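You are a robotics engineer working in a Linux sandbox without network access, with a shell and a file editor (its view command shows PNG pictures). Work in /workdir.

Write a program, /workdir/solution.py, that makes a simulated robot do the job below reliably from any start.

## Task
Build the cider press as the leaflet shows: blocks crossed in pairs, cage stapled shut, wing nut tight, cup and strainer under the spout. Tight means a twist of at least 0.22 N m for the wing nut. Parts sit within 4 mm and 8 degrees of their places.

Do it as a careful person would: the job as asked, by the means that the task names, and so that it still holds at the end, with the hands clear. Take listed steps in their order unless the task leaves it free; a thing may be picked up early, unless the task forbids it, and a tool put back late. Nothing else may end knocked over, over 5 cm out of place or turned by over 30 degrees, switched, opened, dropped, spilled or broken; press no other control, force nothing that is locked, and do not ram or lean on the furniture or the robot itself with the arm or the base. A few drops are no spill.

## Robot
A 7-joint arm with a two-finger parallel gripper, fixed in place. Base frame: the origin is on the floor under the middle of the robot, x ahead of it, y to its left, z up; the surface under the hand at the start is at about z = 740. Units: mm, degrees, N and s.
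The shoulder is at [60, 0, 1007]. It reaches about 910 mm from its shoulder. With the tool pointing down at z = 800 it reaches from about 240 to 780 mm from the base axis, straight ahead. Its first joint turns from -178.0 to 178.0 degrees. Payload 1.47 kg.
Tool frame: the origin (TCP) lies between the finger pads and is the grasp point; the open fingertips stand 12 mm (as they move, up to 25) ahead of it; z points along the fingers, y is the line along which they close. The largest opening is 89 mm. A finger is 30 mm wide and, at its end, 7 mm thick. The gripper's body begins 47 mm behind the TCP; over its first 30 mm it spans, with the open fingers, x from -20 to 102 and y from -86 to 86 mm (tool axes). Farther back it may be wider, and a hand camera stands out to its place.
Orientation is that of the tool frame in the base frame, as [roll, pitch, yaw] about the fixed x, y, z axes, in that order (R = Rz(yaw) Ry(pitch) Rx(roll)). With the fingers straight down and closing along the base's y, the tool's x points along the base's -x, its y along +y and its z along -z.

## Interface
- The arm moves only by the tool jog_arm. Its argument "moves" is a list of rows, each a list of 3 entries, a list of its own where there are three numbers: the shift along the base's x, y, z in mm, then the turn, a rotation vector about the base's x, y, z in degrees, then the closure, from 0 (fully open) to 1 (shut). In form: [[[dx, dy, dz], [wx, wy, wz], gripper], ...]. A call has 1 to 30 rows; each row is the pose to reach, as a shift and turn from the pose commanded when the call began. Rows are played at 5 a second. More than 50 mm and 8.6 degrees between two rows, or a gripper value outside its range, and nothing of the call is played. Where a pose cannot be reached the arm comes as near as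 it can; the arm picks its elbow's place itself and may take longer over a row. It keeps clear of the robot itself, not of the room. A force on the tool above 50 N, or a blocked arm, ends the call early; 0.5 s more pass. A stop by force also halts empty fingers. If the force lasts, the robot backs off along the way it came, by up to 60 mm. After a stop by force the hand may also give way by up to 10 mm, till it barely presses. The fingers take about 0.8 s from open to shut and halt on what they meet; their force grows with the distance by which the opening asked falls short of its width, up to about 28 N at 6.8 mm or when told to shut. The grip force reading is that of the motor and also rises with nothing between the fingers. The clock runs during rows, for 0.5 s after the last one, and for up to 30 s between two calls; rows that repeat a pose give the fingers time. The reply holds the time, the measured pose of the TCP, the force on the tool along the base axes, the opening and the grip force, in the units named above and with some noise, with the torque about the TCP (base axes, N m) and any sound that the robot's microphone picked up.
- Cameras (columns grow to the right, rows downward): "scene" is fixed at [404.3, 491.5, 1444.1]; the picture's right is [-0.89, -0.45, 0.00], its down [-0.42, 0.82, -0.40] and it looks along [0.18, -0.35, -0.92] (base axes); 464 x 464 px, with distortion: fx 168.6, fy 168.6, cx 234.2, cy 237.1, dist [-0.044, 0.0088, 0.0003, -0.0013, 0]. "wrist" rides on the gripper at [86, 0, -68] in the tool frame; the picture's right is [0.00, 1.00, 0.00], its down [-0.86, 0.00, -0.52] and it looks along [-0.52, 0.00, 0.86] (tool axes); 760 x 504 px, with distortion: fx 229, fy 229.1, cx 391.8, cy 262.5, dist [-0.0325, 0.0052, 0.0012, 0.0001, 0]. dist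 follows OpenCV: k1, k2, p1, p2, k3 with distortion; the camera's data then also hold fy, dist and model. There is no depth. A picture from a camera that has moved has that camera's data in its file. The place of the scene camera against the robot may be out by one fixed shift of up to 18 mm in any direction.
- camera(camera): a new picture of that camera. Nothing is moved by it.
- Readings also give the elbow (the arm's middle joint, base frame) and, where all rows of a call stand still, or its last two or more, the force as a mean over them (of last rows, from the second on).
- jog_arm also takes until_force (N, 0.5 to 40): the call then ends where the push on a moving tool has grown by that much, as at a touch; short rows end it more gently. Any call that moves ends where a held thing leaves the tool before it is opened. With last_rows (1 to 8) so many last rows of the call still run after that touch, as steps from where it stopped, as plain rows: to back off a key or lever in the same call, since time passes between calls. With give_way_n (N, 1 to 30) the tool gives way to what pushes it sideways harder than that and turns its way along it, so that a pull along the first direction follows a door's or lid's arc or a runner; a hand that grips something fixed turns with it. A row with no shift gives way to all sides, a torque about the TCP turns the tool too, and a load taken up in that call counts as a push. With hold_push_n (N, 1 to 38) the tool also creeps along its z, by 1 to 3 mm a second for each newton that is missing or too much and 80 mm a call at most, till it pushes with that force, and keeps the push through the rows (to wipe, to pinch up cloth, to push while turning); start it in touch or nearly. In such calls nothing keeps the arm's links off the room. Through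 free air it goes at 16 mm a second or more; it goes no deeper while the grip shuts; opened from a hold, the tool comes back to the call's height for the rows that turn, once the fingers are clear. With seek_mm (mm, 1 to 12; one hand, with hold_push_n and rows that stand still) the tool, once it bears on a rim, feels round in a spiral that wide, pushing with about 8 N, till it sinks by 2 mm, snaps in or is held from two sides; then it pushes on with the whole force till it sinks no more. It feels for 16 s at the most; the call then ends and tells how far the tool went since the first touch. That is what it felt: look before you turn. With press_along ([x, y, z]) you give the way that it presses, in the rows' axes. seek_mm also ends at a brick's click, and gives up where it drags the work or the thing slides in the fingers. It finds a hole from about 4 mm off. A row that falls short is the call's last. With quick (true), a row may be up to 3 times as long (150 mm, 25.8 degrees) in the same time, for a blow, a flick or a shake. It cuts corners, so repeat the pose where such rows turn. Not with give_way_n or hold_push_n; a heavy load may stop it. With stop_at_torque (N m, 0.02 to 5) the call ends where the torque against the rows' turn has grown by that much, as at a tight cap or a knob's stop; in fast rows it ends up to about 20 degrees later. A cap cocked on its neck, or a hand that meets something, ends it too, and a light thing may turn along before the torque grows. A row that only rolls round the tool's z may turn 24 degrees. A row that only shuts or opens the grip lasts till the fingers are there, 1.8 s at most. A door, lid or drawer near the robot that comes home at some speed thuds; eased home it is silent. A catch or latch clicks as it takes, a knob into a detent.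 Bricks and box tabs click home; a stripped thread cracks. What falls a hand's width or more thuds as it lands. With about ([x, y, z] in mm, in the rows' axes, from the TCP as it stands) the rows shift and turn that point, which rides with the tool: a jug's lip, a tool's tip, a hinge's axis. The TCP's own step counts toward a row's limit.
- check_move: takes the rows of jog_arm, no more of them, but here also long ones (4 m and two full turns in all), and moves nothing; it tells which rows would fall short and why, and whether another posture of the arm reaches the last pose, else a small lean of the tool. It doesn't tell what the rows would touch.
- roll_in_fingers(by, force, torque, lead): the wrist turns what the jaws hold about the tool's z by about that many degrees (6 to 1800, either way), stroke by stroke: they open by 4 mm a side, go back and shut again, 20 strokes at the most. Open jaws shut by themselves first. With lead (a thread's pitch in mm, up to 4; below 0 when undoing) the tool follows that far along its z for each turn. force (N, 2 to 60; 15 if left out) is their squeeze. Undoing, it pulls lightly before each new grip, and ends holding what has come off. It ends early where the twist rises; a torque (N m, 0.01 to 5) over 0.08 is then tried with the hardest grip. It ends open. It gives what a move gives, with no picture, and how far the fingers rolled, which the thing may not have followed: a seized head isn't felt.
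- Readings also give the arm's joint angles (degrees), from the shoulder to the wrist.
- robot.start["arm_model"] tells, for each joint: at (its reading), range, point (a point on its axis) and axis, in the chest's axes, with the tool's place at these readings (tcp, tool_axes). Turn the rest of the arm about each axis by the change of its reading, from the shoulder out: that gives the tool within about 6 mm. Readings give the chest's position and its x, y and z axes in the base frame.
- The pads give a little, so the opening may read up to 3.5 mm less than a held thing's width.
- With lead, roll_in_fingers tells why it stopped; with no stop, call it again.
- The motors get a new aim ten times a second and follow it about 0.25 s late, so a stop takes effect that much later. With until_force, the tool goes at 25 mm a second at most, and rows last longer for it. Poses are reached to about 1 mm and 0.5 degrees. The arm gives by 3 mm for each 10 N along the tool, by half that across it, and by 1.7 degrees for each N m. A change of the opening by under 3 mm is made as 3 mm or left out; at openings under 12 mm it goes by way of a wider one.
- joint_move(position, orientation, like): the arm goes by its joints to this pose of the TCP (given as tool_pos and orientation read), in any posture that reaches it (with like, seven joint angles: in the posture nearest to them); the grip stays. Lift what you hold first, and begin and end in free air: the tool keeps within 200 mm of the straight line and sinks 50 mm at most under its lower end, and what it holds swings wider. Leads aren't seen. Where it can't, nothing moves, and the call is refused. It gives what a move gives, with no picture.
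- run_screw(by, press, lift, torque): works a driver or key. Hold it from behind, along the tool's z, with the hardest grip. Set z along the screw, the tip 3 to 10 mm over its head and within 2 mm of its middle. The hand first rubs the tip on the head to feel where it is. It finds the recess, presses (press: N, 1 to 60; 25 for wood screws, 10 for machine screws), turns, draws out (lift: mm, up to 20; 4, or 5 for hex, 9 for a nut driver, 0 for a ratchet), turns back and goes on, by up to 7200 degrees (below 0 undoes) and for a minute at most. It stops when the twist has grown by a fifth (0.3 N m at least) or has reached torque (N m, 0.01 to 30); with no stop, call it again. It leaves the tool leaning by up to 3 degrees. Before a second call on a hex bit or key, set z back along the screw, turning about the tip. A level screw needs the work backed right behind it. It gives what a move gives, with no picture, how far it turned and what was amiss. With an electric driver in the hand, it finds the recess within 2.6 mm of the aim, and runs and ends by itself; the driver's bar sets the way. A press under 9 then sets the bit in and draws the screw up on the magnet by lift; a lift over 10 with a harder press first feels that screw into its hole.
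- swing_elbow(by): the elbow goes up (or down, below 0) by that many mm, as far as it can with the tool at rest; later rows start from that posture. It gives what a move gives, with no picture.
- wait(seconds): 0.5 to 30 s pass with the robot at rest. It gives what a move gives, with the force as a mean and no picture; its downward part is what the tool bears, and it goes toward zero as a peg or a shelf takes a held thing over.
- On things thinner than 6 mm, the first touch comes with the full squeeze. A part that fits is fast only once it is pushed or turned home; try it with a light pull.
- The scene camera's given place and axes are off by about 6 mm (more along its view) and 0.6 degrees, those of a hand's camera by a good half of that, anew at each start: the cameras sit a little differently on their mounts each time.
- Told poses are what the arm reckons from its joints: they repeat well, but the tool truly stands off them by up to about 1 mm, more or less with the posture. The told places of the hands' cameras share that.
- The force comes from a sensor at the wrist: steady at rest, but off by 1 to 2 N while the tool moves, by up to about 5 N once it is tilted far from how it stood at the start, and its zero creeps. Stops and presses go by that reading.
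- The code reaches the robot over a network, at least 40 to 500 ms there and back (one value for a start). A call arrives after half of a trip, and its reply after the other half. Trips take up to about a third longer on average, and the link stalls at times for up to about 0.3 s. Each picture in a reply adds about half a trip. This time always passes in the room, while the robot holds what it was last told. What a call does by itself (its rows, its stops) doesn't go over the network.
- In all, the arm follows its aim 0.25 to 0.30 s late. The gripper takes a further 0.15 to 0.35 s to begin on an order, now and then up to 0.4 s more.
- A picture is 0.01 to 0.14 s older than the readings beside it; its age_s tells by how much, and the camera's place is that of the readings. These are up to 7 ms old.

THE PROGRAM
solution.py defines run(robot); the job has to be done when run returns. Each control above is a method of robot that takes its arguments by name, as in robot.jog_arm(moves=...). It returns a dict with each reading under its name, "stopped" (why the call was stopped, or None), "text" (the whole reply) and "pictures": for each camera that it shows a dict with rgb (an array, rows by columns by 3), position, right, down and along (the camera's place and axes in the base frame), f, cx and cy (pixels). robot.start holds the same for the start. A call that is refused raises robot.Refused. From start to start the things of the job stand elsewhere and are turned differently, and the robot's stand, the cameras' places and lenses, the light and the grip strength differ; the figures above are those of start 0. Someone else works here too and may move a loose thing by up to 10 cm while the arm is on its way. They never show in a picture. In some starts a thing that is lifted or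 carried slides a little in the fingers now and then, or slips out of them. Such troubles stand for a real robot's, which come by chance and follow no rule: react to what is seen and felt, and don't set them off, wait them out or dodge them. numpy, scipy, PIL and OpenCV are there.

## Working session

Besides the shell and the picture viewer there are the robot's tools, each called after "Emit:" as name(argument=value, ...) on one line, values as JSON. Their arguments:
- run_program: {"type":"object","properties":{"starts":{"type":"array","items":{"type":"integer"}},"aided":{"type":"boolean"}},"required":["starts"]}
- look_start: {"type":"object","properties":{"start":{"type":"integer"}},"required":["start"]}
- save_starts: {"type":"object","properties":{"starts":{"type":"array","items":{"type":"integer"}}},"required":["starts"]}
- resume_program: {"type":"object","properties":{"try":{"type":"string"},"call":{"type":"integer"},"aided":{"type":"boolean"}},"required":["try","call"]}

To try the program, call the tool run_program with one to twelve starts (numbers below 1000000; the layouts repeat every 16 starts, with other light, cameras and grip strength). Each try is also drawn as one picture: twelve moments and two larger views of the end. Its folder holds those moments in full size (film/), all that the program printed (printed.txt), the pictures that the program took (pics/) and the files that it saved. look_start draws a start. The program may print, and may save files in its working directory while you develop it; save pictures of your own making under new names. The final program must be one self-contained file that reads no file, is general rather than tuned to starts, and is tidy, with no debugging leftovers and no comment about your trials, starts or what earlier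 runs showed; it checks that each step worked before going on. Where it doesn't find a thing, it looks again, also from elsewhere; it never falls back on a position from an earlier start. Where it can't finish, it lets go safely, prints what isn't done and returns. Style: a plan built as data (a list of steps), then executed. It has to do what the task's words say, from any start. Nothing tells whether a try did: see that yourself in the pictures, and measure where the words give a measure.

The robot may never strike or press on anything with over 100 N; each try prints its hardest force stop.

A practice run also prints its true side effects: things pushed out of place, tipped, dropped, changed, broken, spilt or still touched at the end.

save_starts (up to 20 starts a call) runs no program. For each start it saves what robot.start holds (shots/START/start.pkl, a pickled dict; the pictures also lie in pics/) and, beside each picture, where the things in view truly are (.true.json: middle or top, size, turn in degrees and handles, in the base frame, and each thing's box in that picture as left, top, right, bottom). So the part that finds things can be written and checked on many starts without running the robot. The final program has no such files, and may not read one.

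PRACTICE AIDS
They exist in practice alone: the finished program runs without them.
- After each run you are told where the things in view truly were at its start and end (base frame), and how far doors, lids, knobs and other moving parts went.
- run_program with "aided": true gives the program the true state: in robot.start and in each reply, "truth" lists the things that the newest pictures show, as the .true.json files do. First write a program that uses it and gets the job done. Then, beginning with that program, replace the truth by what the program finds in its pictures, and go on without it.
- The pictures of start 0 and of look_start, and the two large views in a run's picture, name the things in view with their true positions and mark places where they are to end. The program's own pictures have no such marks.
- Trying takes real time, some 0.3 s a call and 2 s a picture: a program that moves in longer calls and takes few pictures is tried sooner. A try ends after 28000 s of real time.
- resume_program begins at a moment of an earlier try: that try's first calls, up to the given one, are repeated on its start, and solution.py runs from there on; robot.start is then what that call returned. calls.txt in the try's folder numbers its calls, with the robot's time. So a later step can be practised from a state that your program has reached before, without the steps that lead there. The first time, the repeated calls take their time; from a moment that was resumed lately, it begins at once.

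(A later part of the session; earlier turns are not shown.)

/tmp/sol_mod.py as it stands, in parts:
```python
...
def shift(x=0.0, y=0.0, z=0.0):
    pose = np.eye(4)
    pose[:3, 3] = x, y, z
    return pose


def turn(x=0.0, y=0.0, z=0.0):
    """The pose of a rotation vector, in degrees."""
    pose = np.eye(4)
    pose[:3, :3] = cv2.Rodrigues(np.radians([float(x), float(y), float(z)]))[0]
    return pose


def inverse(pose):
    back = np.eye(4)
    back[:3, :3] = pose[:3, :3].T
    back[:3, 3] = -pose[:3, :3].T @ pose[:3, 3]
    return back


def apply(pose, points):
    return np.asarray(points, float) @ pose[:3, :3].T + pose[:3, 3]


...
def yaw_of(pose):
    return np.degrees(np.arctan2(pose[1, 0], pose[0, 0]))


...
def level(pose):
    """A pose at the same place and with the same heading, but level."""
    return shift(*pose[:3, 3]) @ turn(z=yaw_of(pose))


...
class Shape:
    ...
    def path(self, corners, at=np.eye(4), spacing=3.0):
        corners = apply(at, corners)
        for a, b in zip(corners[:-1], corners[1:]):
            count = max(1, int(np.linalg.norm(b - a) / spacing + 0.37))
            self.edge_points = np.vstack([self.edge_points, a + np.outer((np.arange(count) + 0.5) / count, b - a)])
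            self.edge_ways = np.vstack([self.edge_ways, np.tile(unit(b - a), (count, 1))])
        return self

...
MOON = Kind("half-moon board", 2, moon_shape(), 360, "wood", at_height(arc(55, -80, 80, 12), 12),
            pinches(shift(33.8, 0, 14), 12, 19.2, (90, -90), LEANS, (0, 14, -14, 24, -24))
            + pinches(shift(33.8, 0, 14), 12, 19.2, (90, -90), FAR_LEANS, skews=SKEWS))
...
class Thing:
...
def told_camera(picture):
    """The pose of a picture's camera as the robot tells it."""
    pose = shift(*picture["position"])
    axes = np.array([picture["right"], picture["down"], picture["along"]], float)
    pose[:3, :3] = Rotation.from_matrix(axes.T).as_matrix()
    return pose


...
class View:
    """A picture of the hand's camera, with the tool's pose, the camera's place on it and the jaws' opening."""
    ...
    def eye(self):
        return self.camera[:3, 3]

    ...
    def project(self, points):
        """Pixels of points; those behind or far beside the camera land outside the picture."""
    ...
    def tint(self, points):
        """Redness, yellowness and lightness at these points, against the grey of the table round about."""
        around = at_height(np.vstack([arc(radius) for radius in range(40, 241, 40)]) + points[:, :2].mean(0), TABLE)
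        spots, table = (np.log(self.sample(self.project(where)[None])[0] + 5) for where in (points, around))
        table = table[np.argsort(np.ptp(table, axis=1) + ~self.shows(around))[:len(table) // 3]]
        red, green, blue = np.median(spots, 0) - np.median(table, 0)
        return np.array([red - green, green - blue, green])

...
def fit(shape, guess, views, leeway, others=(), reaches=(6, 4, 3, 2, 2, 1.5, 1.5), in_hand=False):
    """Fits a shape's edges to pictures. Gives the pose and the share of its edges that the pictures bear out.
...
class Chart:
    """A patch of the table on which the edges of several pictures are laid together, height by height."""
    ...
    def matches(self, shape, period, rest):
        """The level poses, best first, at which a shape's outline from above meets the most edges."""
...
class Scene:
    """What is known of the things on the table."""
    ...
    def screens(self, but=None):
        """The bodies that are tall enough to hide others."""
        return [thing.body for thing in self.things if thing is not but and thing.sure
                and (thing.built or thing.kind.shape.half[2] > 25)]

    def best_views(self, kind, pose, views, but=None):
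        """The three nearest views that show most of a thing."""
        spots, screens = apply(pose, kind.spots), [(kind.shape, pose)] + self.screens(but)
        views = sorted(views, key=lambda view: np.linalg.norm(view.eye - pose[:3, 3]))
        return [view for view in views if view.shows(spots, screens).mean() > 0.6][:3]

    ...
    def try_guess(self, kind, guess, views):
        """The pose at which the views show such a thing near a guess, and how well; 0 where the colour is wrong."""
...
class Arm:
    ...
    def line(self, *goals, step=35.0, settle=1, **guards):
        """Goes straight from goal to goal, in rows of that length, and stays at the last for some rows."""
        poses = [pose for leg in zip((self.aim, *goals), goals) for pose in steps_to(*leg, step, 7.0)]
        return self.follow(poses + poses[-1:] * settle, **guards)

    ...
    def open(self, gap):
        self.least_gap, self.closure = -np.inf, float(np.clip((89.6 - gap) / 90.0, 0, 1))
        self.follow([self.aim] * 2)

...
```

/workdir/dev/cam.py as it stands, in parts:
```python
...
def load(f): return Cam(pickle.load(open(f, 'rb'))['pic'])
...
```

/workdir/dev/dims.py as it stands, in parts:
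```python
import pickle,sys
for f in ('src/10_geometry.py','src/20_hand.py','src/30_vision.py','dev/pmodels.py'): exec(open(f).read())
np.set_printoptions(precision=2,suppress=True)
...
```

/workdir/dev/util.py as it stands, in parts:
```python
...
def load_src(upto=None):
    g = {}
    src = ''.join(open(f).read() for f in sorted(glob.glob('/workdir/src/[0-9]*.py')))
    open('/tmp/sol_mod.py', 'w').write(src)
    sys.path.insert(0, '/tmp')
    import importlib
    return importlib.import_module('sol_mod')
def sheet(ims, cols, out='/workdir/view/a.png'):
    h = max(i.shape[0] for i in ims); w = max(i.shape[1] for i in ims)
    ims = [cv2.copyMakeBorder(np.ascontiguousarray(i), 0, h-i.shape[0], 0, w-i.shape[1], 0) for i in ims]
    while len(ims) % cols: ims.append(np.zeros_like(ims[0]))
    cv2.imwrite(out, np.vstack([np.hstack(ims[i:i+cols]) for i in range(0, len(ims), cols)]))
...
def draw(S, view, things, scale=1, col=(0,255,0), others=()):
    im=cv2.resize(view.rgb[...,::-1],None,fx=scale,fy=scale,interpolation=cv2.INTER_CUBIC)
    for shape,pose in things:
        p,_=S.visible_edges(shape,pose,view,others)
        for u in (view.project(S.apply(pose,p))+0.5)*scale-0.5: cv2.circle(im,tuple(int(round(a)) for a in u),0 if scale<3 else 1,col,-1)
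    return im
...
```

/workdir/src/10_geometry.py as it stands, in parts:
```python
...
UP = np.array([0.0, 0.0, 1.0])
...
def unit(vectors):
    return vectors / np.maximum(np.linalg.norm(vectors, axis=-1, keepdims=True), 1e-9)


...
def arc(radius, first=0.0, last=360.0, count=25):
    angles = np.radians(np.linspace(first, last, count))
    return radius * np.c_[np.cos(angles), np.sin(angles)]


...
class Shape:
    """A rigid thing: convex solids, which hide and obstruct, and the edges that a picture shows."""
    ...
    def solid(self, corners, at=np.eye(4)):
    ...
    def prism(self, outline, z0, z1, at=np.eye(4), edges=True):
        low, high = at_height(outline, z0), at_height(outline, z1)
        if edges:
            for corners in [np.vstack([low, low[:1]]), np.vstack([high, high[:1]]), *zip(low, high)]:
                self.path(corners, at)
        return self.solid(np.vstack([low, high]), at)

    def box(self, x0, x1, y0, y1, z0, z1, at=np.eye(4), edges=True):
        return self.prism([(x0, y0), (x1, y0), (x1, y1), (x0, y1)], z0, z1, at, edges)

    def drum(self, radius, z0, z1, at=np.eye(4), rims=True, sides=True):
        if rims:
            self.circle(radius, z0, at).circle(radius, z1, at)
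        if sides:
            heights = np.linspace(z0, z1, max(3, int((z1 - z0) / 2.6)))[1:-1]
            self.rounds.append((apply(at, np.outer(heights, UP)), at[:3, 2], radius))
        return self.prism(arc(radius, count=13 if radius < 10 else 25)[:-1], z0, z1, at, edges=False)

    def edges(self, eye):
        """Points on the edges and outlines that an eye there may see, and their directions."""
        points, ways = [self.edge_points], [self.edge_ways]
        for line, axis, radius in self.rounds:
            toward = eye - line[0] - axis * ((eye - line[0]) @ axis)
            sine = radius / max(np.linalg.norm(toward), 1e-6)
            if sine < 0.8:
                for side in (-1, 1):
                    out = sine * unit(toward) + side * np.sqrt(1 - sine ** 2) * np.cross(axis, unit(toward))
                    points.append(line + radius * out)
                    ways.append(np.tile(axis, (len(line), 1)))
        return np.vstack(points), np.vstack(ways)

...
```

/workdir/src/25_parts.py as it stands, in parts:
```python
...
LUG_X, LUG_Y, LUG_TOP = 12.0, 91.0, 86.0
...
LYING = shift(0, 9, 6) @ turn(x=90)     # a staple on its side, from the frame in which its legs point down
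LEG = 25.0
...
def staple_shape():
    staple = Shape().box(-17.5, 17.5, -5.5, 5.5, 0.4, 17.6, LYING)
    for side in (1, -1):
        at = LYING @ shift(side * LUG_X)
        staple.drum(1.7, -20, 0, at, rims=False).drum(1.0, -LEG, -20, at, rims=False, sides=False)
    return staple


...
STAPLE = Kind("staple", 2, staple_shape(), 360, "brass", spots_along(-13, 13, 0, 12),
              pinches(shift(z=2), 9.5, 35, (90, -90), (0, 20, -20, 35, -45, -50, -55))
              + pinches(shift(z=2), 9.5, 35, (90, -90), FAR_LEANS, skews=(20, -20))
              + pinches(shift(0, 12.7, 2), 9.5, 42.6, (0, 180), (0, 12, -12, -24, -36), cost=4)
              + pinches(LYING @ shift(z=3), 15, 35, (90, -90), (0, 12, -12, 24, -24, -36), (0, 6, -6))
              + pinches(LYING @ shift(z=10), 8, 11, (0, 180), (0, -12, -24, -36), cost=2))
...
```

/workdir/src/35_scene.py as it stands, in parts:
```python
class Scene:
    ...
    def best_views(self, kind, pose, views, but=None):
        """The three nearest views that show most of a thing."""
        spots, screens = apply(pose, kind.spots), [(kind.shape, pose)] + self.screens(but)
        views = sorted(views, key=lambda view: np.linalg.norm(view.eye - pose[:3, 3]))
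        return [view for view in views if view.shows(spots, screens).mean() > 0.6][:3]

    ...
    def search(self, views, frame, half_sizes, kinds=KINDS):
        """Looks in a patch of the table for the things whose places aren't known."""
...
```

View /workdir/view/a.png

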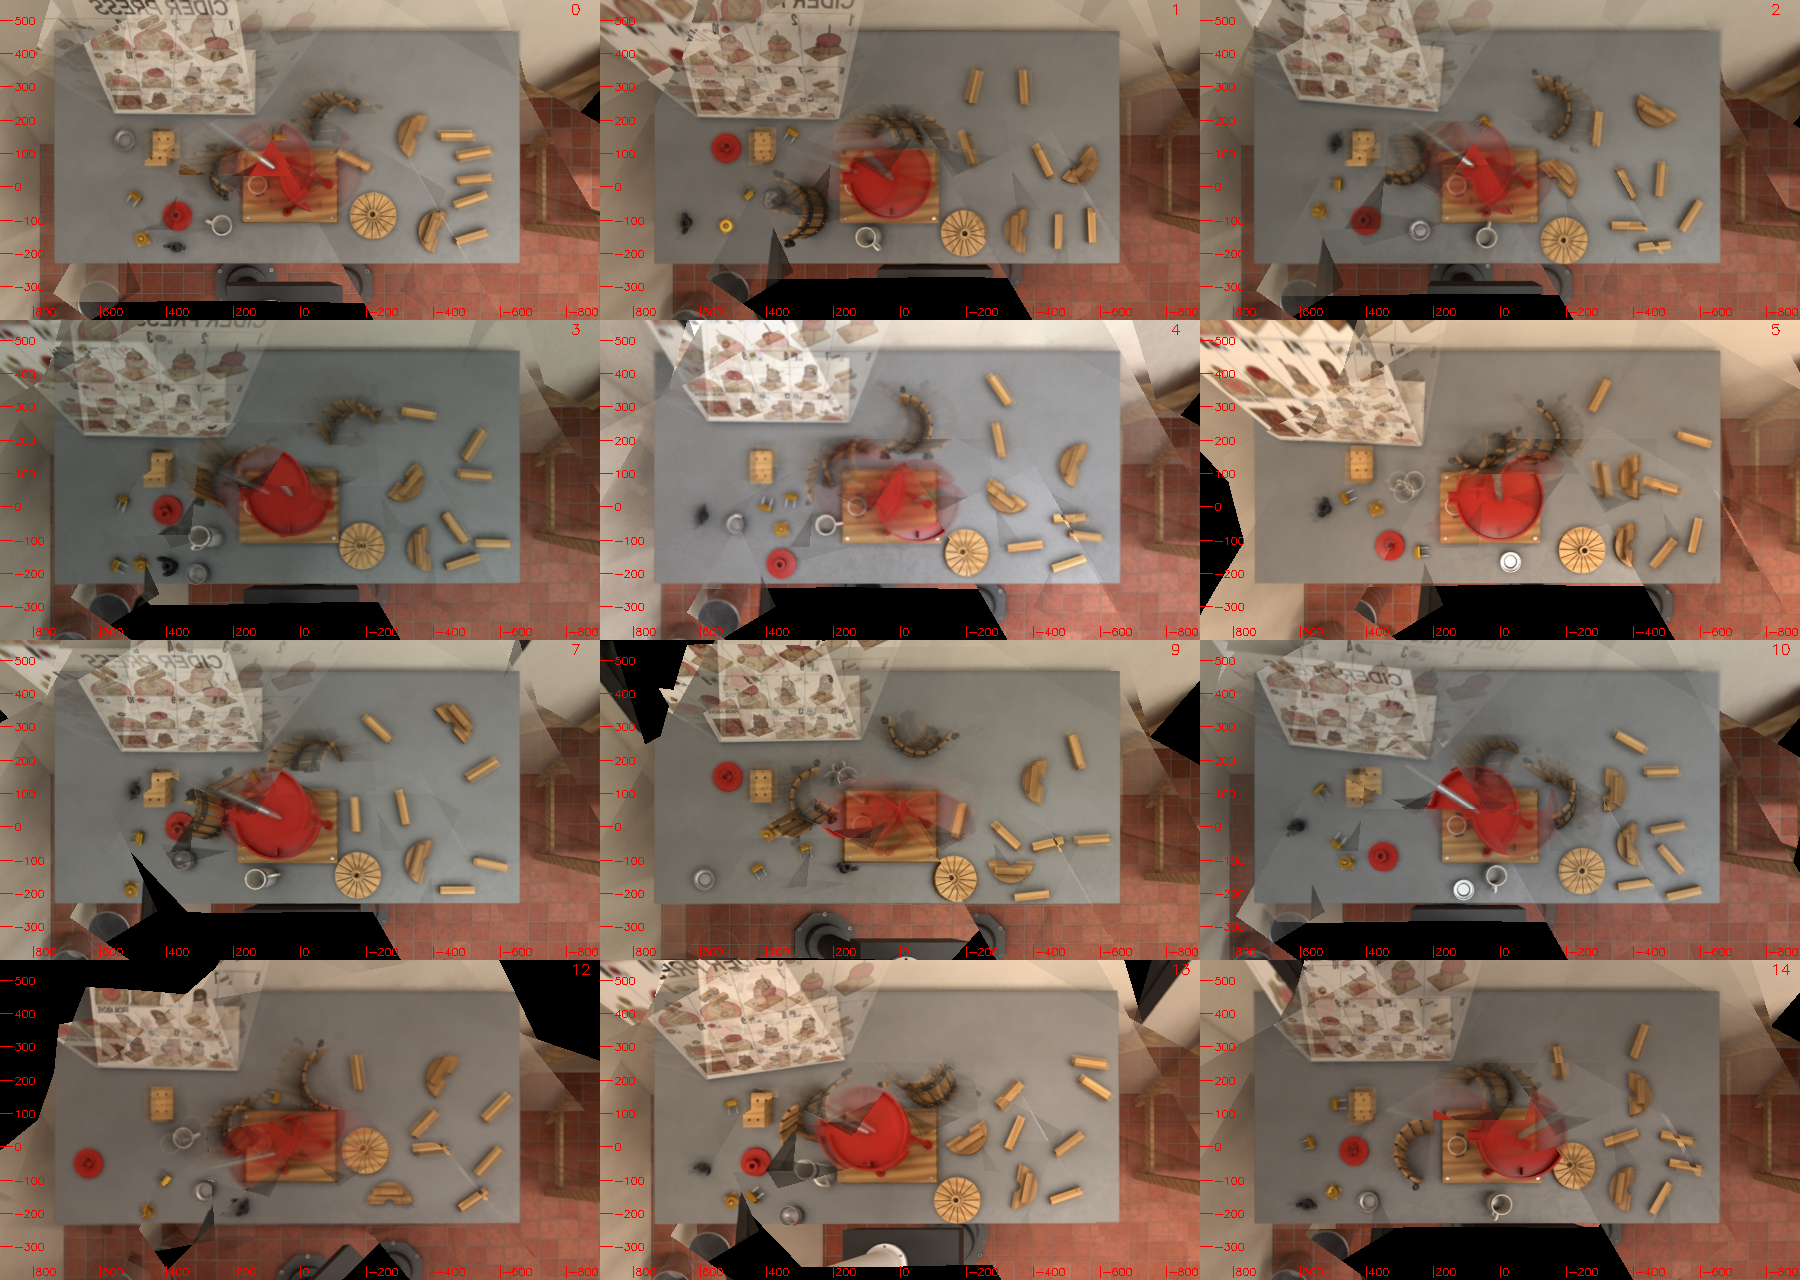

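```bash
cd /workdir; f(){ grep -v "lowered\|jog_arm {'until_force': 8}.*gap [0-9.]* $" | cut -c1-140 | sed 's/  */ /g'; }; echo == 2; awk '/STEP half-moon board 2/,/STEP block 1/' runs/014_start2/log.txt | f; echo == 11; awk '/STEP staple 1/,0' runs/014_start11/log.txt | f | head -42;  echo == 8; awk '/STEP block 1/,/STEP block 2/' runs/014_start8/log.txt | f; echo == 6; grep -B6 "rest has been moved" runs/014_start6/log.txt | f; for s in 0 1 2 3 4 5 6 7 8 9 11 15; do grep -h "press \[" runs/014_start$s/log.txt | sed 's/  */ /g'; done; grep -h "gap .* of 21.7" runs/014_start{8,15}/log.txt | awk '{printf $3" "}'
```

```text
== 2
[69] STEP half-moon board 2 t=148 real=508
[71] take half-moon board [705.1 562.3 740. ] -151 lean -36 -> -36 skew -42 cost 7.9 RELAY
[75] locate half-moon board [-1.2 -0.4 -0.5] [ 0.1 -0.2 0.1] sup 0.84
[79] SETBACK in grasp : the grip on the half-moon board failed
[82] update ('half-moon board', array([703.9, 561.9]), array([723.4, 551.8]), np.True_, True)
[82] take half-moon board [723.4 551.8 739.9] -169 lean -36 -> -36 skew -42 cost 7.2 RELAY
[86] locate half-moon board [0. 0. 0.1] [-0. -0. 0.1] sup 0.90
[90] SETBACK in grasp : the grip on the half-moon board failed
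[93] update ('half-moon board', array([723.4, 551.8]), array([748.5, 525.8]), np.True_, True)
[93] take half-moon board [748.5 525.8 739.9] 171 lean -48 -> -48 skew 0 cost 5.2 RELAY
[97] locate half-moon board [ 0.6 -0.1 0.4] [-0. 0.1 -0.1] sup 0.89
[101] gap 19.9 of 19.2
[102] REFUSED joint_move it found no way there; nothing moved
[105] locate HELD half-moon board [-0.3 0. 0.3] [-0.5 -0.2 0.3] sup 0.78
[107] locate HELD half-moon board [-0. -0. 0.] [-0. 0.3 -0.1] sup 0.79
[112] locate half-moon board [-0.5 -0.2 -0.4] [-0.1 0.3 0.2] sup 0.89
[113] placed off [ 0. 0.4 -0.3] [-0.4 0.3 0.3]
[113] take half-moon board [429.5 317.8 739.7] 30 lean -12 -> -12 skew 0 cost 3.0 
[117] locate half-moon board [-0.1 -0.2 -0.4] [-0.1 -0. -0.1] sup 0.93
[121] gap 19.9 of 19.2
[123] locate HELD half-moon board [-0.3 0. -0.4] [-0.2 -0.4 -0.1] sup 0.75
[125] locate HELD half-moon board [ 0.1 0. -0. ] [-0.2 -0.1 -0.1] sup 0.77
[130] locate half-moon board [-0.9 -0.5 0.6] [ 0.2 -0. 0.6] sup 0.82
[131] placed off [-0. -0.9 1.5] [0.4 0. 0.6]
[131] STEP block 1 t=272 real=751
== 11
[258] STEP staple 1 t=471 real=1144
[262] take staple [ 321.1 -323.7 740.1] 48 lean 0 -> 0 skew 0 cost 0.0 RELAY
[266] locate staple [-0.4 -0.6 -0.3] [-0. 0. -0.1] sup 0.63
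[270] gap 36.0 of 35
[272] locate HELD staple [ 0.4 0.2 -0.2] [ 0.1 -1.9 -0.2] sup 0.58
[274] locate HELD staple [0.2 0.2 0.1] [-0. 1.1 -0.1] sup 0.62
[279] locate staple [-0.6 0.9 -1.3] [ 0.7 -0.4 -0.6] sup 0.67
[280] placed off [-0.7 1. -1.3] [ 0.6 -0.3 -0.4]
[282] take staple [468.5 328.8 738.7] 60 lean -55 -> 35 skew 0 cost 5.0 
[286] locate staple [-1.1 0.6 -0. ] [ 0. 0.1 -1.5] sup 0.63
[290] gap 36.0 of 35
[292] locate HELD staple [ 1.1 -0.2 0. ] [ 0.4 3.3 -0.5] sup 0.60
[294] locate HELD staple [ 0.4 -0. -0.4] [ 0.3 0.3 -0.2] sup 0.75
[294] locate staple rest [-0.4 -0.2 0.1] [ 0.1 -0.2 0.1] sup 0.66
[299] locate staple [ 2.3 0.9 -0.9] [-0.9 -0.6 -0.5] sup 0.80
[299] locate staple rest [ 0.7 0.3 -0.1] [ 0. -0.1 -0.2] sup 0.71
[300] placed off [ 1.4 0.4 -0. ] [-0.7 -0.6 -0.2]
[300] take staple [ 612.9 -421.1 781.2] 89 lean 13 -> 12 skew 0 cost 0.9 
[304] locate staple [-0.8 -0. -0.6] [-0.1 -0.8 -1.1] sup 0.61
[308] gap 36.0 of 35
[310] locate HELD staple [-8.8 0. 8.8] [-0.2 6.2 0.1] sup 0.53
[312] locate HELD staple [ 0.9 0.1 -1.3] [-0.4 -1. 0.1] sup 0.55
[315] jog_arm [572.3 -9.4 962.9] F [ 0.3 0.2 -0.3] gap 44.0 heard: thud
[317] locate staple [-14.5 10. -0.2] [-0.3 -0.9 17.6] sup 0.48
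[317] SETBACK in put : the staple is off its place
[318] take staple [533.1 -1.2 938.6] -70 lean 23 -> 24 skew 0 cost 1.1 
[322] locate staple [-2.2 5.8 -0.1] [ 0. 0.2 -0.3] sup 0.50
[326] SETBACK in grasp : the grip on the staple failed
[329] update ('staple', array([530.9, 4.6]), array([641.6, 19.8]), np.True_, True)
[329] take staple [641.6 19.8 740. ] 4 lean -55 -> 35 skew 0 cost 5.3 
[333] locate staple [-0.6 0.4 -0. ] [ 0.1 -0. 0.1] sup 0.65
[337] gap 36.0 of 35
[339] locate HELD staple [-1.4 0.2 2.6] [ 0.3 4.1 -0.2] sup 0.82
[341] locate HELD staple [-0.7 0. 0.5] [ 0.2 0.4 -0.1] sup 0.65
[341] SETBACK in lower : the staple has slid too far in the fingers
[344] locate HELD staple [-3. 0.1 2.4] [ 0.1 6.2 -0.1] sup 0.73
[346] locate HELD staple [ 1.9 -0.3 0.8] [-0.1 1.2 -0.1] sup 0.63
[351] locate staple [-2.1 -1.5 -1.4] [ 0.1 0.3 -0.9] sup 0.86
[352] placed off [-2.2 -1. -1.9] [ 0. 0.3 -0.9]
[356] take staple [ 447.9 -417.4 740. ] -148 lean -20 -> -20 skew 0 cost 0.4 RELAY
[360] locate staple [-0.5 -1.5 -0.4] [-0. -0. 2.8] sup 0.66
[364] gap 36.0 of 35
== 8
[89] STEP block 1 t=173 real=513
[91] take block [307.8 398.6 739.6] 1 lean 12 -> 12 skew 0 cost 1.3 
[95] locate block [-1.4 -0. -0.7] [-0.1 0.1 -0.1] sup 0.93
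[99] jog_arm [338.7 398.5 935.7] F [-0.4 0.4 -0.2] gap 0.0 stopped in row 4: the held thing left the tool; the commanded pose is now th
[99] SETBACK in take : it slipped out of the fingers
[102] update ('block', array([339.6, 398.1]), array([308.2, 398.8]), False, True)
[102] take block [308.2 398.8 740. ] 1 lean 12 -> 12 skew 0 cost 1.3 
[106] locate block [ 7.5 0.5 -0.8] [ 0. -0.1 -0. ] sup 0.01
[106] SETBACK in take : the block isn't where it was seen
[109] update ('block', array([308.2, 398.8]), array([321.8, 338.5]), np.False_, True)
[109] take block [321.8 338.5 740. ] -2 lean 12 -> 12 skew 0 cost 1.3 
[113] locate block [-1. 0.1 -0.8] [-0. 0.1 -0.3] sup 0.87
[117] gap 22.1 of 21.7
[119] locate HELD block [-0.8 0.1 0.2] [ 0.1 0. -0.3] sup 0.97
[121] locate HELD block [-0.4 -0.1 0.4] [-0.4 -0.2 0.2] sup 0.90
[126] locate block [-0. 1.2 -0.2] [ 0.3 0.8 -0.1] sup 0.99
[127] placed off [0.6 1. 0.4] [ 0.3 0.6 -0.2]
[127] STEP block 2 t=232 real=631
== 6
[421] gap 35.9 of 35
[422] REFUSED joint_move it found no way there; nothing moved
[425] locate HELD staple [-7.1 -0.2 9.5] [ 0.3 0.9 -0.3] sup 0.62
[427] locate HELD staple [-1.3 0.1 -0.3] [ 0.2 -6.3 0. ] sup 0.74
[427] locate staple rest [ 0.5 0. -0.1] [ 0. -0.1 0.1] sup 0.39
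[427] SETBACK in lower : the staple rest has been moved
[28] press [458.8 89.9 739.7] -90.23 mount [ 0.8 0.9 -9.2] [-0.2 -0.2 -0.2] offset [-1.5 -0.1 0.5] missing []
[28] press [409.9 -59.3 739.9] -90.06 mount [-1.5 2.3 2.3] [-0.2 0.2 0.4] offset [0.4 0.3 0.5] missing []
[28] press [461.5 90.4 739.6] -89.96 mount [-2.7 1.3 4.6] [-0.1 -0.3 0. ] offset [1.3 0.4 0.3] missing []
[28] press [410.1 39.4 739.3] -90.17 mount [ 2.1 2.8 -9.9] [-0.1 -0.3 0.4] offset [ 0.4 -1.2 0.5] missing []
[28] press [459.7 -11.2 739.7] -89.98 mount [ 1.5 -0.6 -0. ] [-0.1 -0. 0. ] offset [-0.4 -1.2 0.4] missing []
[28] press [ 461.4 -212.1 739.5] -90.07 mount [-2. -0.6 3.8] [ 0.1 0. -0.1] offset [ 1.6 -0.6 -0.4] missing []
[28] press [ 460.3 -110.4 739.6] -90.16 mount [-0.6 -1.7 1. ] [ 0. -0.3 0.2] offset [ 0.2 -0.9 0. ] missing []
[60] press [410.6 39.2 739.9] -90.04 mount [ 0.6 -0.2 -2.9] [-0.1 0.2 0.1] offset [ 1. -0.6 0.7] missing ['half-moon board']
[28] press [461.8 -60.8 739.8] -90.08 mount [1.4 0.9 3.5] [ 0.1 -0. -0. ] offset [ 1.3 -0.4 -0.1] missing []
[28] press [512.3 -10.3 739.7] -90.21 mount [ 2. 0.6 -1.4] [-0.4 0.2 0.1] offset [1.4 0.3 0.6] missing []
[28] press [461.7 -11.1 739.6] -90.19 mount [-2.4 4. 3.8] [-0. -0.1 0.2] offset [ 1.4 -0.8 0.2] missing []
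[28] press [510.1 -10.7 739.7] -89.87 mount [-3.2 2.2 4.1] [ 0. -0. 0.] offset [ 0.4 -1.1 -0.1] missing []
22.1 22.1 22.1 22.1 22.1 22.1 21.8 21.8 21.8 21.8 21.8 21.8 21.8 
```

```bash
cd /workdir; ls runs/014_start7/pics | head -40 | tr '\n' ' '; cat runs/014_start7/pics/00{2,3}*_wrist.json 2>/dev/null | head -c 900; echo; ls runs/014_start7 | grep -v "^f[0-9]" | tr '\n' ' '; head -30 runs/014_start7/log.txt | cut -c1-150
```

```text
000_scene.json 000_scene.png 000_wrist.json 000_wrist.png 003_wrist.json 003_wrist.png 005_wrist.json 005_wrist.png 008_wrist.json 008_wrist.png 010_wrist.json 010_wrist.png 013_wrist.json 013_wrist.png 015_wrist.json 015_wrist.png 018_wrist.json 018_wrist.png 020_wrist.json 020_wrist.png 022_wrist.json 022_wrist.png 025_wrist.json 025_wrist.png 027_wrist.json 027_wrist.png 029_wrist.json 029_wrist.png 032_wrist.json 032_wrist.png 034_wrist.json 034_wrist.png 038_wrist.json 038_wrist.png 040_wrist.json 040_wrist.png 043_wrist.json 043_wrist.png 045_wrist.json 045_wrist.png {"position": [381.3, 33.6, 1175.7], "right": [0.1073, -0.9942, -0.0006], "down": [-0.9817, -0.106, 0.1584], "along": [-0.1575, -0.0164, -0.9874], "f": 229.0, "cx": 391.8, "cy": 262.5, "fy": 229.1, "dist": [-0.0325, 0.0052, 0.0012, 0.0001, 0], "model": "radial", "age_s": 0.041}
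calls.txt film film.png k095_loc.pkl log.txt pics printed.txt solution.py state000.pkl state060.pkl state081.pkl state101.pkl state_end.pkl [0] STEP look round t=0 real=0
[12]  survey 0
[28]  survey -15
[44]  survey 15
[60] press [410.6  39.2 739.9] -90.04 mount [ 0.6 -0.2 -2.9] [-0.1  0.2  0.1] offset [ 1.  -0.6  0.7] missing ['half-moon board']
[60] STEP drain disc t=119 real=393
[62]  take drain disc [266.1 213.  739.9] -90 lean 41 -> 41 skew 0 cost 1.9 
[66]    locate  drain disc [0.3 0.4 0.3] [-0.3  0.2 -0. ] sup 0.63
[67]    jog_arm {'until_force': 8} [270.8 217.3 780.4] F [ 0.2 -0.3 -0.1] gap 48.8 
[70]   gap 28.0 of 27.6
[72]    locate HELD drain disc [-0.5 -0.   0.7] [ 0.   0.3 -0. ] sup 0.70
[74]    locate HELD drain disc [ 0.1 -0.  -0.1] [ 0.  0. -0.] sup 0.66
[76]    jog_arm {'until_force': 8} [413.2  33.8 893.2] F [ 0.3 -0.3 -1.1] gap 28.0 
[77]    jog_arm {'until_force': 8} [413.2  33.7 884.5] F [-0.7  1.9  2. ] gap 28.0 
[77]   lowered, short by [-0.3  0.3 -1. ] [-0.  0. -0.] offset [ 1.3 -1.2  0.7]
[80]    locate  drain disc [ 0.1 -0.5 -0.5] [-0.   0.3  0. ] sup 0.93
[81]   placed off [ 0.2 -0.9  0.6] [0.  0.2 0. ]
[81] STEP half-moon board 1 t=170 real=486
[83]  take half-moon board [302.1 418.6 739.4] -74 lean 12 -> 12 skew 0 cost 3.3 
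[87]    locate  half-moon board [0.7 0.1 0.5] [ 0.1 -0.1  0. ] sup 0.89
[88]    jog_arm {'until_force': 8} [286.2 380.7 780. ] F [ 0.  -0.3  0.4] gap 41.2 
[91]   gap 20.0 of 19.2
[93]    locate HELD half-moon board [-0.4 -0.3 -0.7] [0.  0.1 0.2] sup 0.73
[95]    locate HELD half-moon board [ 0.  -0.1  0. ] [0.1 0.  0.1] sup 0.56
[97]    jog_arm {'until_force': 8} [436.   74.4 894. ] F [ 0.6 -0.2  0. ] gap 20.0 
[97]   lowered, short by [ 0.3 -0.1 -0.5] [ 0.  -0.2 -0.1] offset [ 1.1 -0.6  0.8]
[100]    locate  half-moon board [ 0.1 -0.4 -0.5] [-0.3  0.2  0.3] sup 0.94
[101]   placed off [-0.3 -0.3  0.2] [-0.3  0.4  0.4]
[101] STEP half-moon board 2 t=209 real=569
[101]  survey 15
```

```bash
cd /workdir; cat >> dev/util.py <<'E'
def run_state(run, n=10**6):
    fs=[f for f in sorted(glob.glob(f'/workdir/runs/{run}/state[0-9]*.pkl'))]
    return pickle.load(open([f for f in fs if int(f[-7:-4])<=n and int(f[-7:-4])>0][-1] if n>=int(fs[1][-7:-4]) else fs[1],'rb'))
def run_view(S, run, n, gap=88.8):
    """the wrist picture of call n of a run"""
    calls=[int(l.split()[0]) for l in open(f'/workdir/runs/{run}/calls.txt') if 'camera' in l]
    refused=[int(l[1:l.index(']')]) for l in open(f'/workdir/runs/{run}/log.txt') if 'REFUSED' in l]
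    total=sum(1 for _ in open(f'/workdir/runs/{run}/calls.txt'))
    pics=sorted(glob.glob(f'/workdir/runs/{run}/pics/*_wrist.png'),key=lambda f:int(os.path.basename(f).split('_')[0]))[1:]
    f=pics[calls.index(n)]
    p=json.load(open(f[:-3]+'json')); p['rgb']=cv2.imread(f)[...,::-1]
    st=run_state(run,n)
    return S.View(p,S.told_camera(p)@S.inverse(st['told']),st['mount'],gap)
def run_scene(S, run, n=10**6, st=None):
    st=st or run_state(run,n); K={k.name:k for k in S.KINDS}; sc=S.Scene()
    sc.things=[S.Thing(K[t[0]],t[1],t[2],t[3]) for t in st['things'] if t[0] in K]
    return sc
E
cat > dev/t_a.py <<'E'
import sys; sys.path.insert(0,'/workdir/dev')
from util import *
S=load_src(); np.set_printoptions(precision=2,suppress=True,linewidth=160)
run='014_start7'; sc=run_scene(S,run,60)
views=[run_view(S,run,n) for n in range(14,29,2)]
for ang in (49,229):
    pose=S.shift(730,509,740)@S.turn(z=ang)@S.shift(-33.3)
    bv=sc.best_views(S.MOON,pose,views)
    print(ang,len(bv),[v.tint(S.apply(pose,S.MOON.spots)) for v in bv],sc.try_guess(S.MOON,pose,views)[1])
ch=S.Chart(S.level(sc.things[0].pose),(900,470),views,sc.screens())
for g,s in list(ch.matches(S.MOON.shape,360,np.eye(4)))[:8]: print(S.apply(g,S.MOON.shape.middle),S.yaw_of(g),s,sc.try_guess(S.MOON,g,views)[1])
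pose=S.shift(730,509,740)@S.turn(z=49)@S.shift(-33.3)
ims=[]
for v in sc.best_views(S.MOON,pose,views):
    im=draw(S,v,[(S.MOON.shape,pose)],4); u=(v.project(pose[:3,3])*4).astype(int); ims.append(im[max(u[1]-200,0):u[1]+200,max(u[0]-200,0):u[0]+200])
sheet(ims,3)
E
python3 dev/t_a.py
```

```text
49 0 [] 0.0
229 3 [array([ 0.31,  0.45, -0.42], dtype=float32), array([ 0.31,  0.46, -0.41], dtype=float32), array([ 0.26,  0.44, -0.42], dtype=float32)] 0.49083441
[311.62 387.15 752.94] -74.72562362507482 0.7767875956301867 0.0
[731.25 507.64 752.94] 47.82757232829432 0.7151032127285399 0.0
[222.2  506.23 752.94] -1.959666746412708 0.5201677820989206 0.0
[467.42 343.78 752.94] 78.46586273356776 0.4802915960921291 0.0
[456.16 346.53 752.94] -101.53412200764318 0.48009699904572417 0.0
[446.46 207.94 752.94] -93.87454559162755 0.4773988209324754 0.0
[444.91 208.39 752.94] 86.12543914958339 0.4771087456540943 0.0
[580.18 581.06 752.94] -28.768176573072864 0.4770002879542434 0.0Traceback (most recent call last):
  File "/workdir/dev/t_a.py", line 16, in <module>
    sheet(ims,3)
    ~~~~~^^^^^^^
  File "/workdir/dev/util.py", line 11, in sheet
    h = max(i.shape[0] for i in ims); w = max(i.shape[1] for i in ims)
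ValueError: max() iterable argument is empty
```

View /workdir/view/a.png

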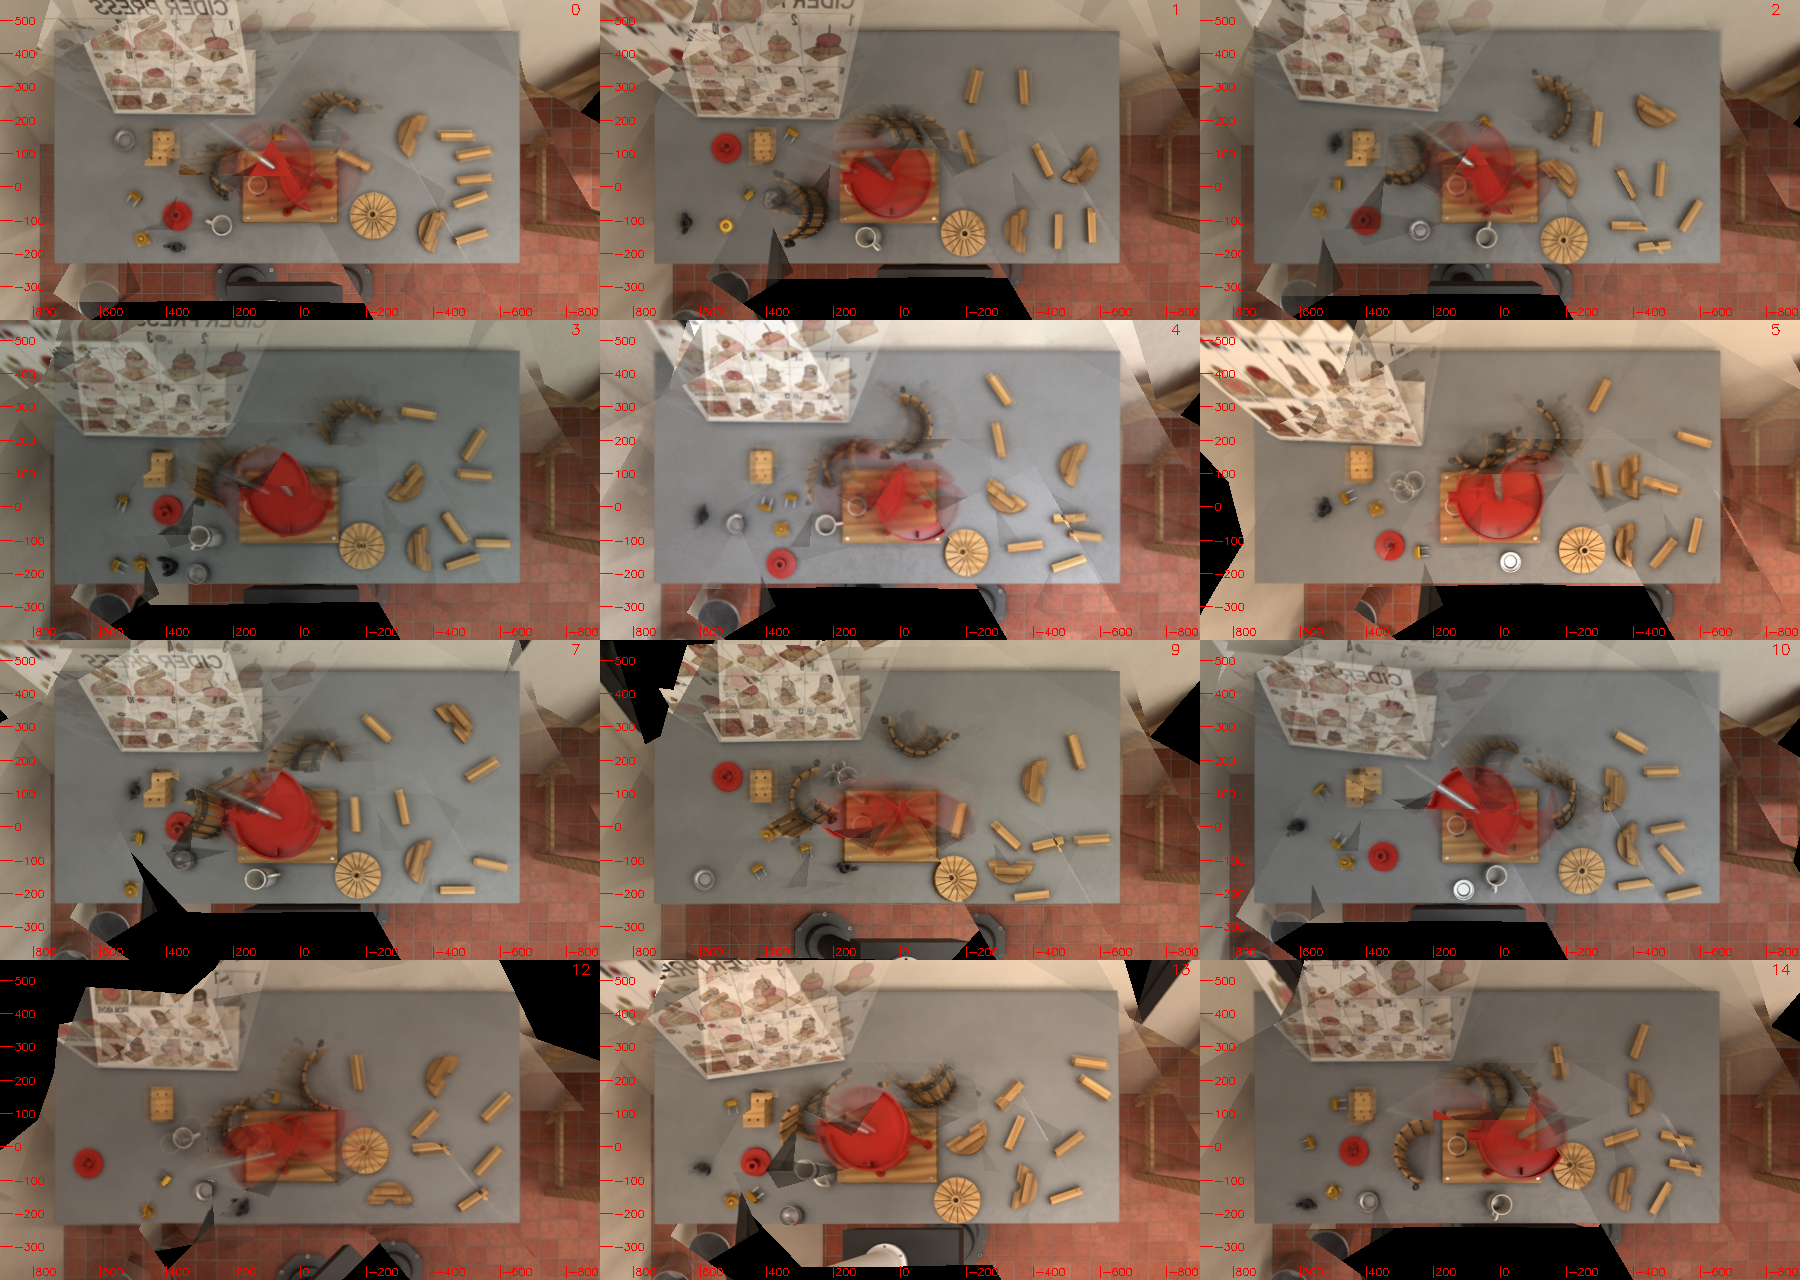

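```bash
cd /workdir; cp -r src src_014; python3 - <<'E'
import sys; sys.path.insert(0,'dev'); from sub import sub
sub('src/10_geometry.py','''        if sides:
            heights = np.linspace(z0, z1, max(3, int((z1 - z0) / 2.6)))[1:-1]
            self.rounds.append((apply(at, np.outer(heights, UP)), at[:3, 2], radius))
        return self.prism(arc(radius, count=13 if radius < 10 else 25)[:-1], z0, z1, at, edges=False)
''','''        if sides and z1 - z0 > 6:
            self.rod(*apply(at, np.outer((z0 + 1.3, z1 - 1.3), UP)), radius, radius)
        return self.prism(arc(radius, count=13 if radius < 10 else 25)[:-1], z0, z1, at, edges=False)

    def rod(self, a, b, radius_a, radius_b, spacing=2.6):
        """The outline of a round surface from a to b, which depends on where it is seen from."""
        count = max(2, int(np.linalg.norm(b - a) / spacing))
        shares = (np.arange(count)[:, None] + 0.5) / count
        self.rounds.append((a + shares * (b - a), unit(b - a), radius_a + shares * (radius_b - radius_a)))
        return self

    def rounded_box(self, half_sizes, radius, at):
        signs = np.array(list(product((-1, 1), repeat=3)))
        inner = apply(at, signs * (np.array(half_sizes) - radius))
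        for a, b in zip(*np.nonzero(np.triu(signs @ signs.T == 1))):
            self.rod(inner[a], inner[b], radius, radius)
        ball = radius * unit(np.array(list(product((-1, 0, 1), repeat=3)), float))
        return self.solid((inner[:, None] + ball @ at[:3, :3].T).reshape(-1, 3))
''')
sub('src/10_geometry.py','''        for line, axis, radius in self.rounds:
            toward = eye - line[0] - axis * ((eye - line[0]) @ axis)
            sine = radius / max(np.linalg.norm(toward), 1e-6)
            if sine < 0.8:
                for side in (-1, 1):
                    out = sine * unit(toward) + side * np.sqrt(1 - sine ** 2) * np.cross(axis, unit(toward))
                    points.append(line + radius * out)
                    ways.append(np.tile(axis, (len(line), 1)))
''','''        for line, axis, radii in self.rounds:
            toward = eye - line[0] - axis * ((eye - line[0]) @ axis)
            sine = radii.mean() / max(np.linalg.norm(toward), 1e-6)
            if sine < 0.8:
                for side in (-1, 1):
                    out = sine * unit(toward) + side * np.sqrt(1 - sine ** 2) * np.cross(axis, unit(toward))
                    points.append(line + radii * out)
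                    ways.append(np.tile(unit(points[-1][-1] - points[-1][0]), (len(line), 1)))
''')
sub('src/25_parts.py','''    staple = Shape().box(-17.5, 17.5, -5.5, 5.5, 0.4, 17.6, LYING)
    for side in (1, -1):
        at = LYING @ shift(side * LUG_X)
        staple.drum(1.7, -20, 0, at, rims=False).drum(1.0, -LEG, -20, at, rims=False, sides=False)
    return staple
''','''    staple = Shape().rounded_box((18, 6, 9), 2.5, LYING @ shift(z=9))
    for side in (1, -1):
        at = LYING @ shift(side * LUG_X)
        staple.drum(1.9, -19.5, 0, at, rims=False).drum(0.6, -LEG, -19.5, at, rims=False, sides=False)
        staple.rod(*apply(at, [(0, 0, -19.5), (0, 0, -LEG)]), 1.9, 0.5, spacing=1.3)
        staple.path([(-0.3, 0, -LEG), (0.3, 0, -LEG)], at, spacing=0.2)
    return staple
''')
sub('src/35_scene.py',"spots, screens = apply(pose, kind.spots), [(kind.shape, pose)] + self.screens(but)","spots, screens = apply(pose, kind.spots), self.screens(but)")
E
cat > dev/staple_cases.py <<'E'
import sys,re; sys.path.insert(0,'/workdir/dev')
from util import *
S=load_src(); np.set_printoptions(precision=1,suppress=True,linewidth=160)
def lean(p): return -np.degrees(np.arcsin(p[2,0]))
cases=[]
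for s in (0,1,2,3,4,5,6,8,9,11,15):
    run=f'014_start{s}'; cur=None
    for l in open(f'/workdir/runs/{run}/log.txt'):
        m=re.search(r'\[(\d+)\]  take (.*?) \[(.*?)\] (\S+) lean (\S+) -> (\S+)',l)
        if m: cur=dict(run=run,n=int(m[1]),kind=m[2],pos=np.array(m[3].split(),float),yaw=float(m[4]),lean=float(m[5]),held=[],look=None,gap=None); cases.append(cur)
        m=re.search(r'\[(\d+)\] +locate (HELD)? +(.*?) \[(.*?)\] \[(.*?)\] sup (\S+)',l)
        if m and cur and m[3]==cur['kind']:
            if m[2]: cur['held'].append(int(m[1]))
            elif cur['look'] is None: cur['look']=int(m[1]); cur['d']=np.array(m[4].split(),float); cur['r']=np.array(m[5].split(),float)
        m=re.search(r'  gap (\S+) of (\S+)',l)
        if m: cur['gap']=float(m[1])
pickle.dump(cases,open('/workdir/dev/cases014.pkl','wb')); print(len(cases),sum(c['kind']=='staple' for c in cases))
E
python3 dev/staple_cases.py
cat > dev/t_a.py <<'E'
import sys; sys.path.insert(0,'/workdir/dev')
from util import *
S=load_src(); np.set_printoptions(precision=1,suppress=True,linewidth=160)
cases=[c for c in pickle.load(open('/workdir/dev/cases014.pkl','rb')) if c['kind']=='staple' and c['look'] and c['pos'][2]<745]
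ims=[];sups=[]
for c in cases[::4][:16]:
    v=run_view(S,c['run'],c['look'],57); g=S.shift(*c['pos'][:2],739.8)@S.turn(z=c['yaw'])
    p,sup=S.fit(S.STAPLE.shape,g,[v],np.array([3,3,0.5,0.1,0.1,3])); sups.append(sup)
    im=draw(S,v,[(S.STAPLE.shape,p)],6); u=(v.project(S.apply(p,S.STAPLE.shape.middle))*6).astype(int); im=im[max(u[1]-200,0):u[1]+200,max(u[0]-200,0):u[0]+200].copy()
    cv2.putText(im,'%s %d %.2f'%(c['run'][4:],c['look'],sup),(4,16),0,0.5,(0,0,255),2); ims.append(im)
sheet(ims,4); print(np.mean(sups))
E
python3 dev/t_a.py
```

```text
251 101Traceback (most recent call last):
  File "/workdir/dev/t_a.py", line 7, in <module>
    v=run_view(S,c['run'],c['look'],57); g=S.shift(*c['pos'][:2],739.8)@S.turn(z=c['yaw'])
  File "/workdir/dev/util.py", line 50, in run_view
    f=pics[calls.index(n)]
           ~~~~~~~~~~~^^^
ValueError: 340 is not in list
```

```bash
cd /workdir; grep -c . runs/014_start0/calls.txt; grep REFUSED runs/014_start0/log.txt; tail -1 runs/014_start0/log.txt; grep -n "refus" runs/014_start0/calls.txt | head -3
python3 - <<'E'
import sys; sys.path.insert(0,'dev'); from sub import sub
sub('dev/util.py',"    f=pics[calls.index(n)]","    f=pics[calls.index(n-sum(r<n for r in refused))]")
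E
python3 dev/t_a.py
```

```text
601
[601] END real=2340
0.55626523
```

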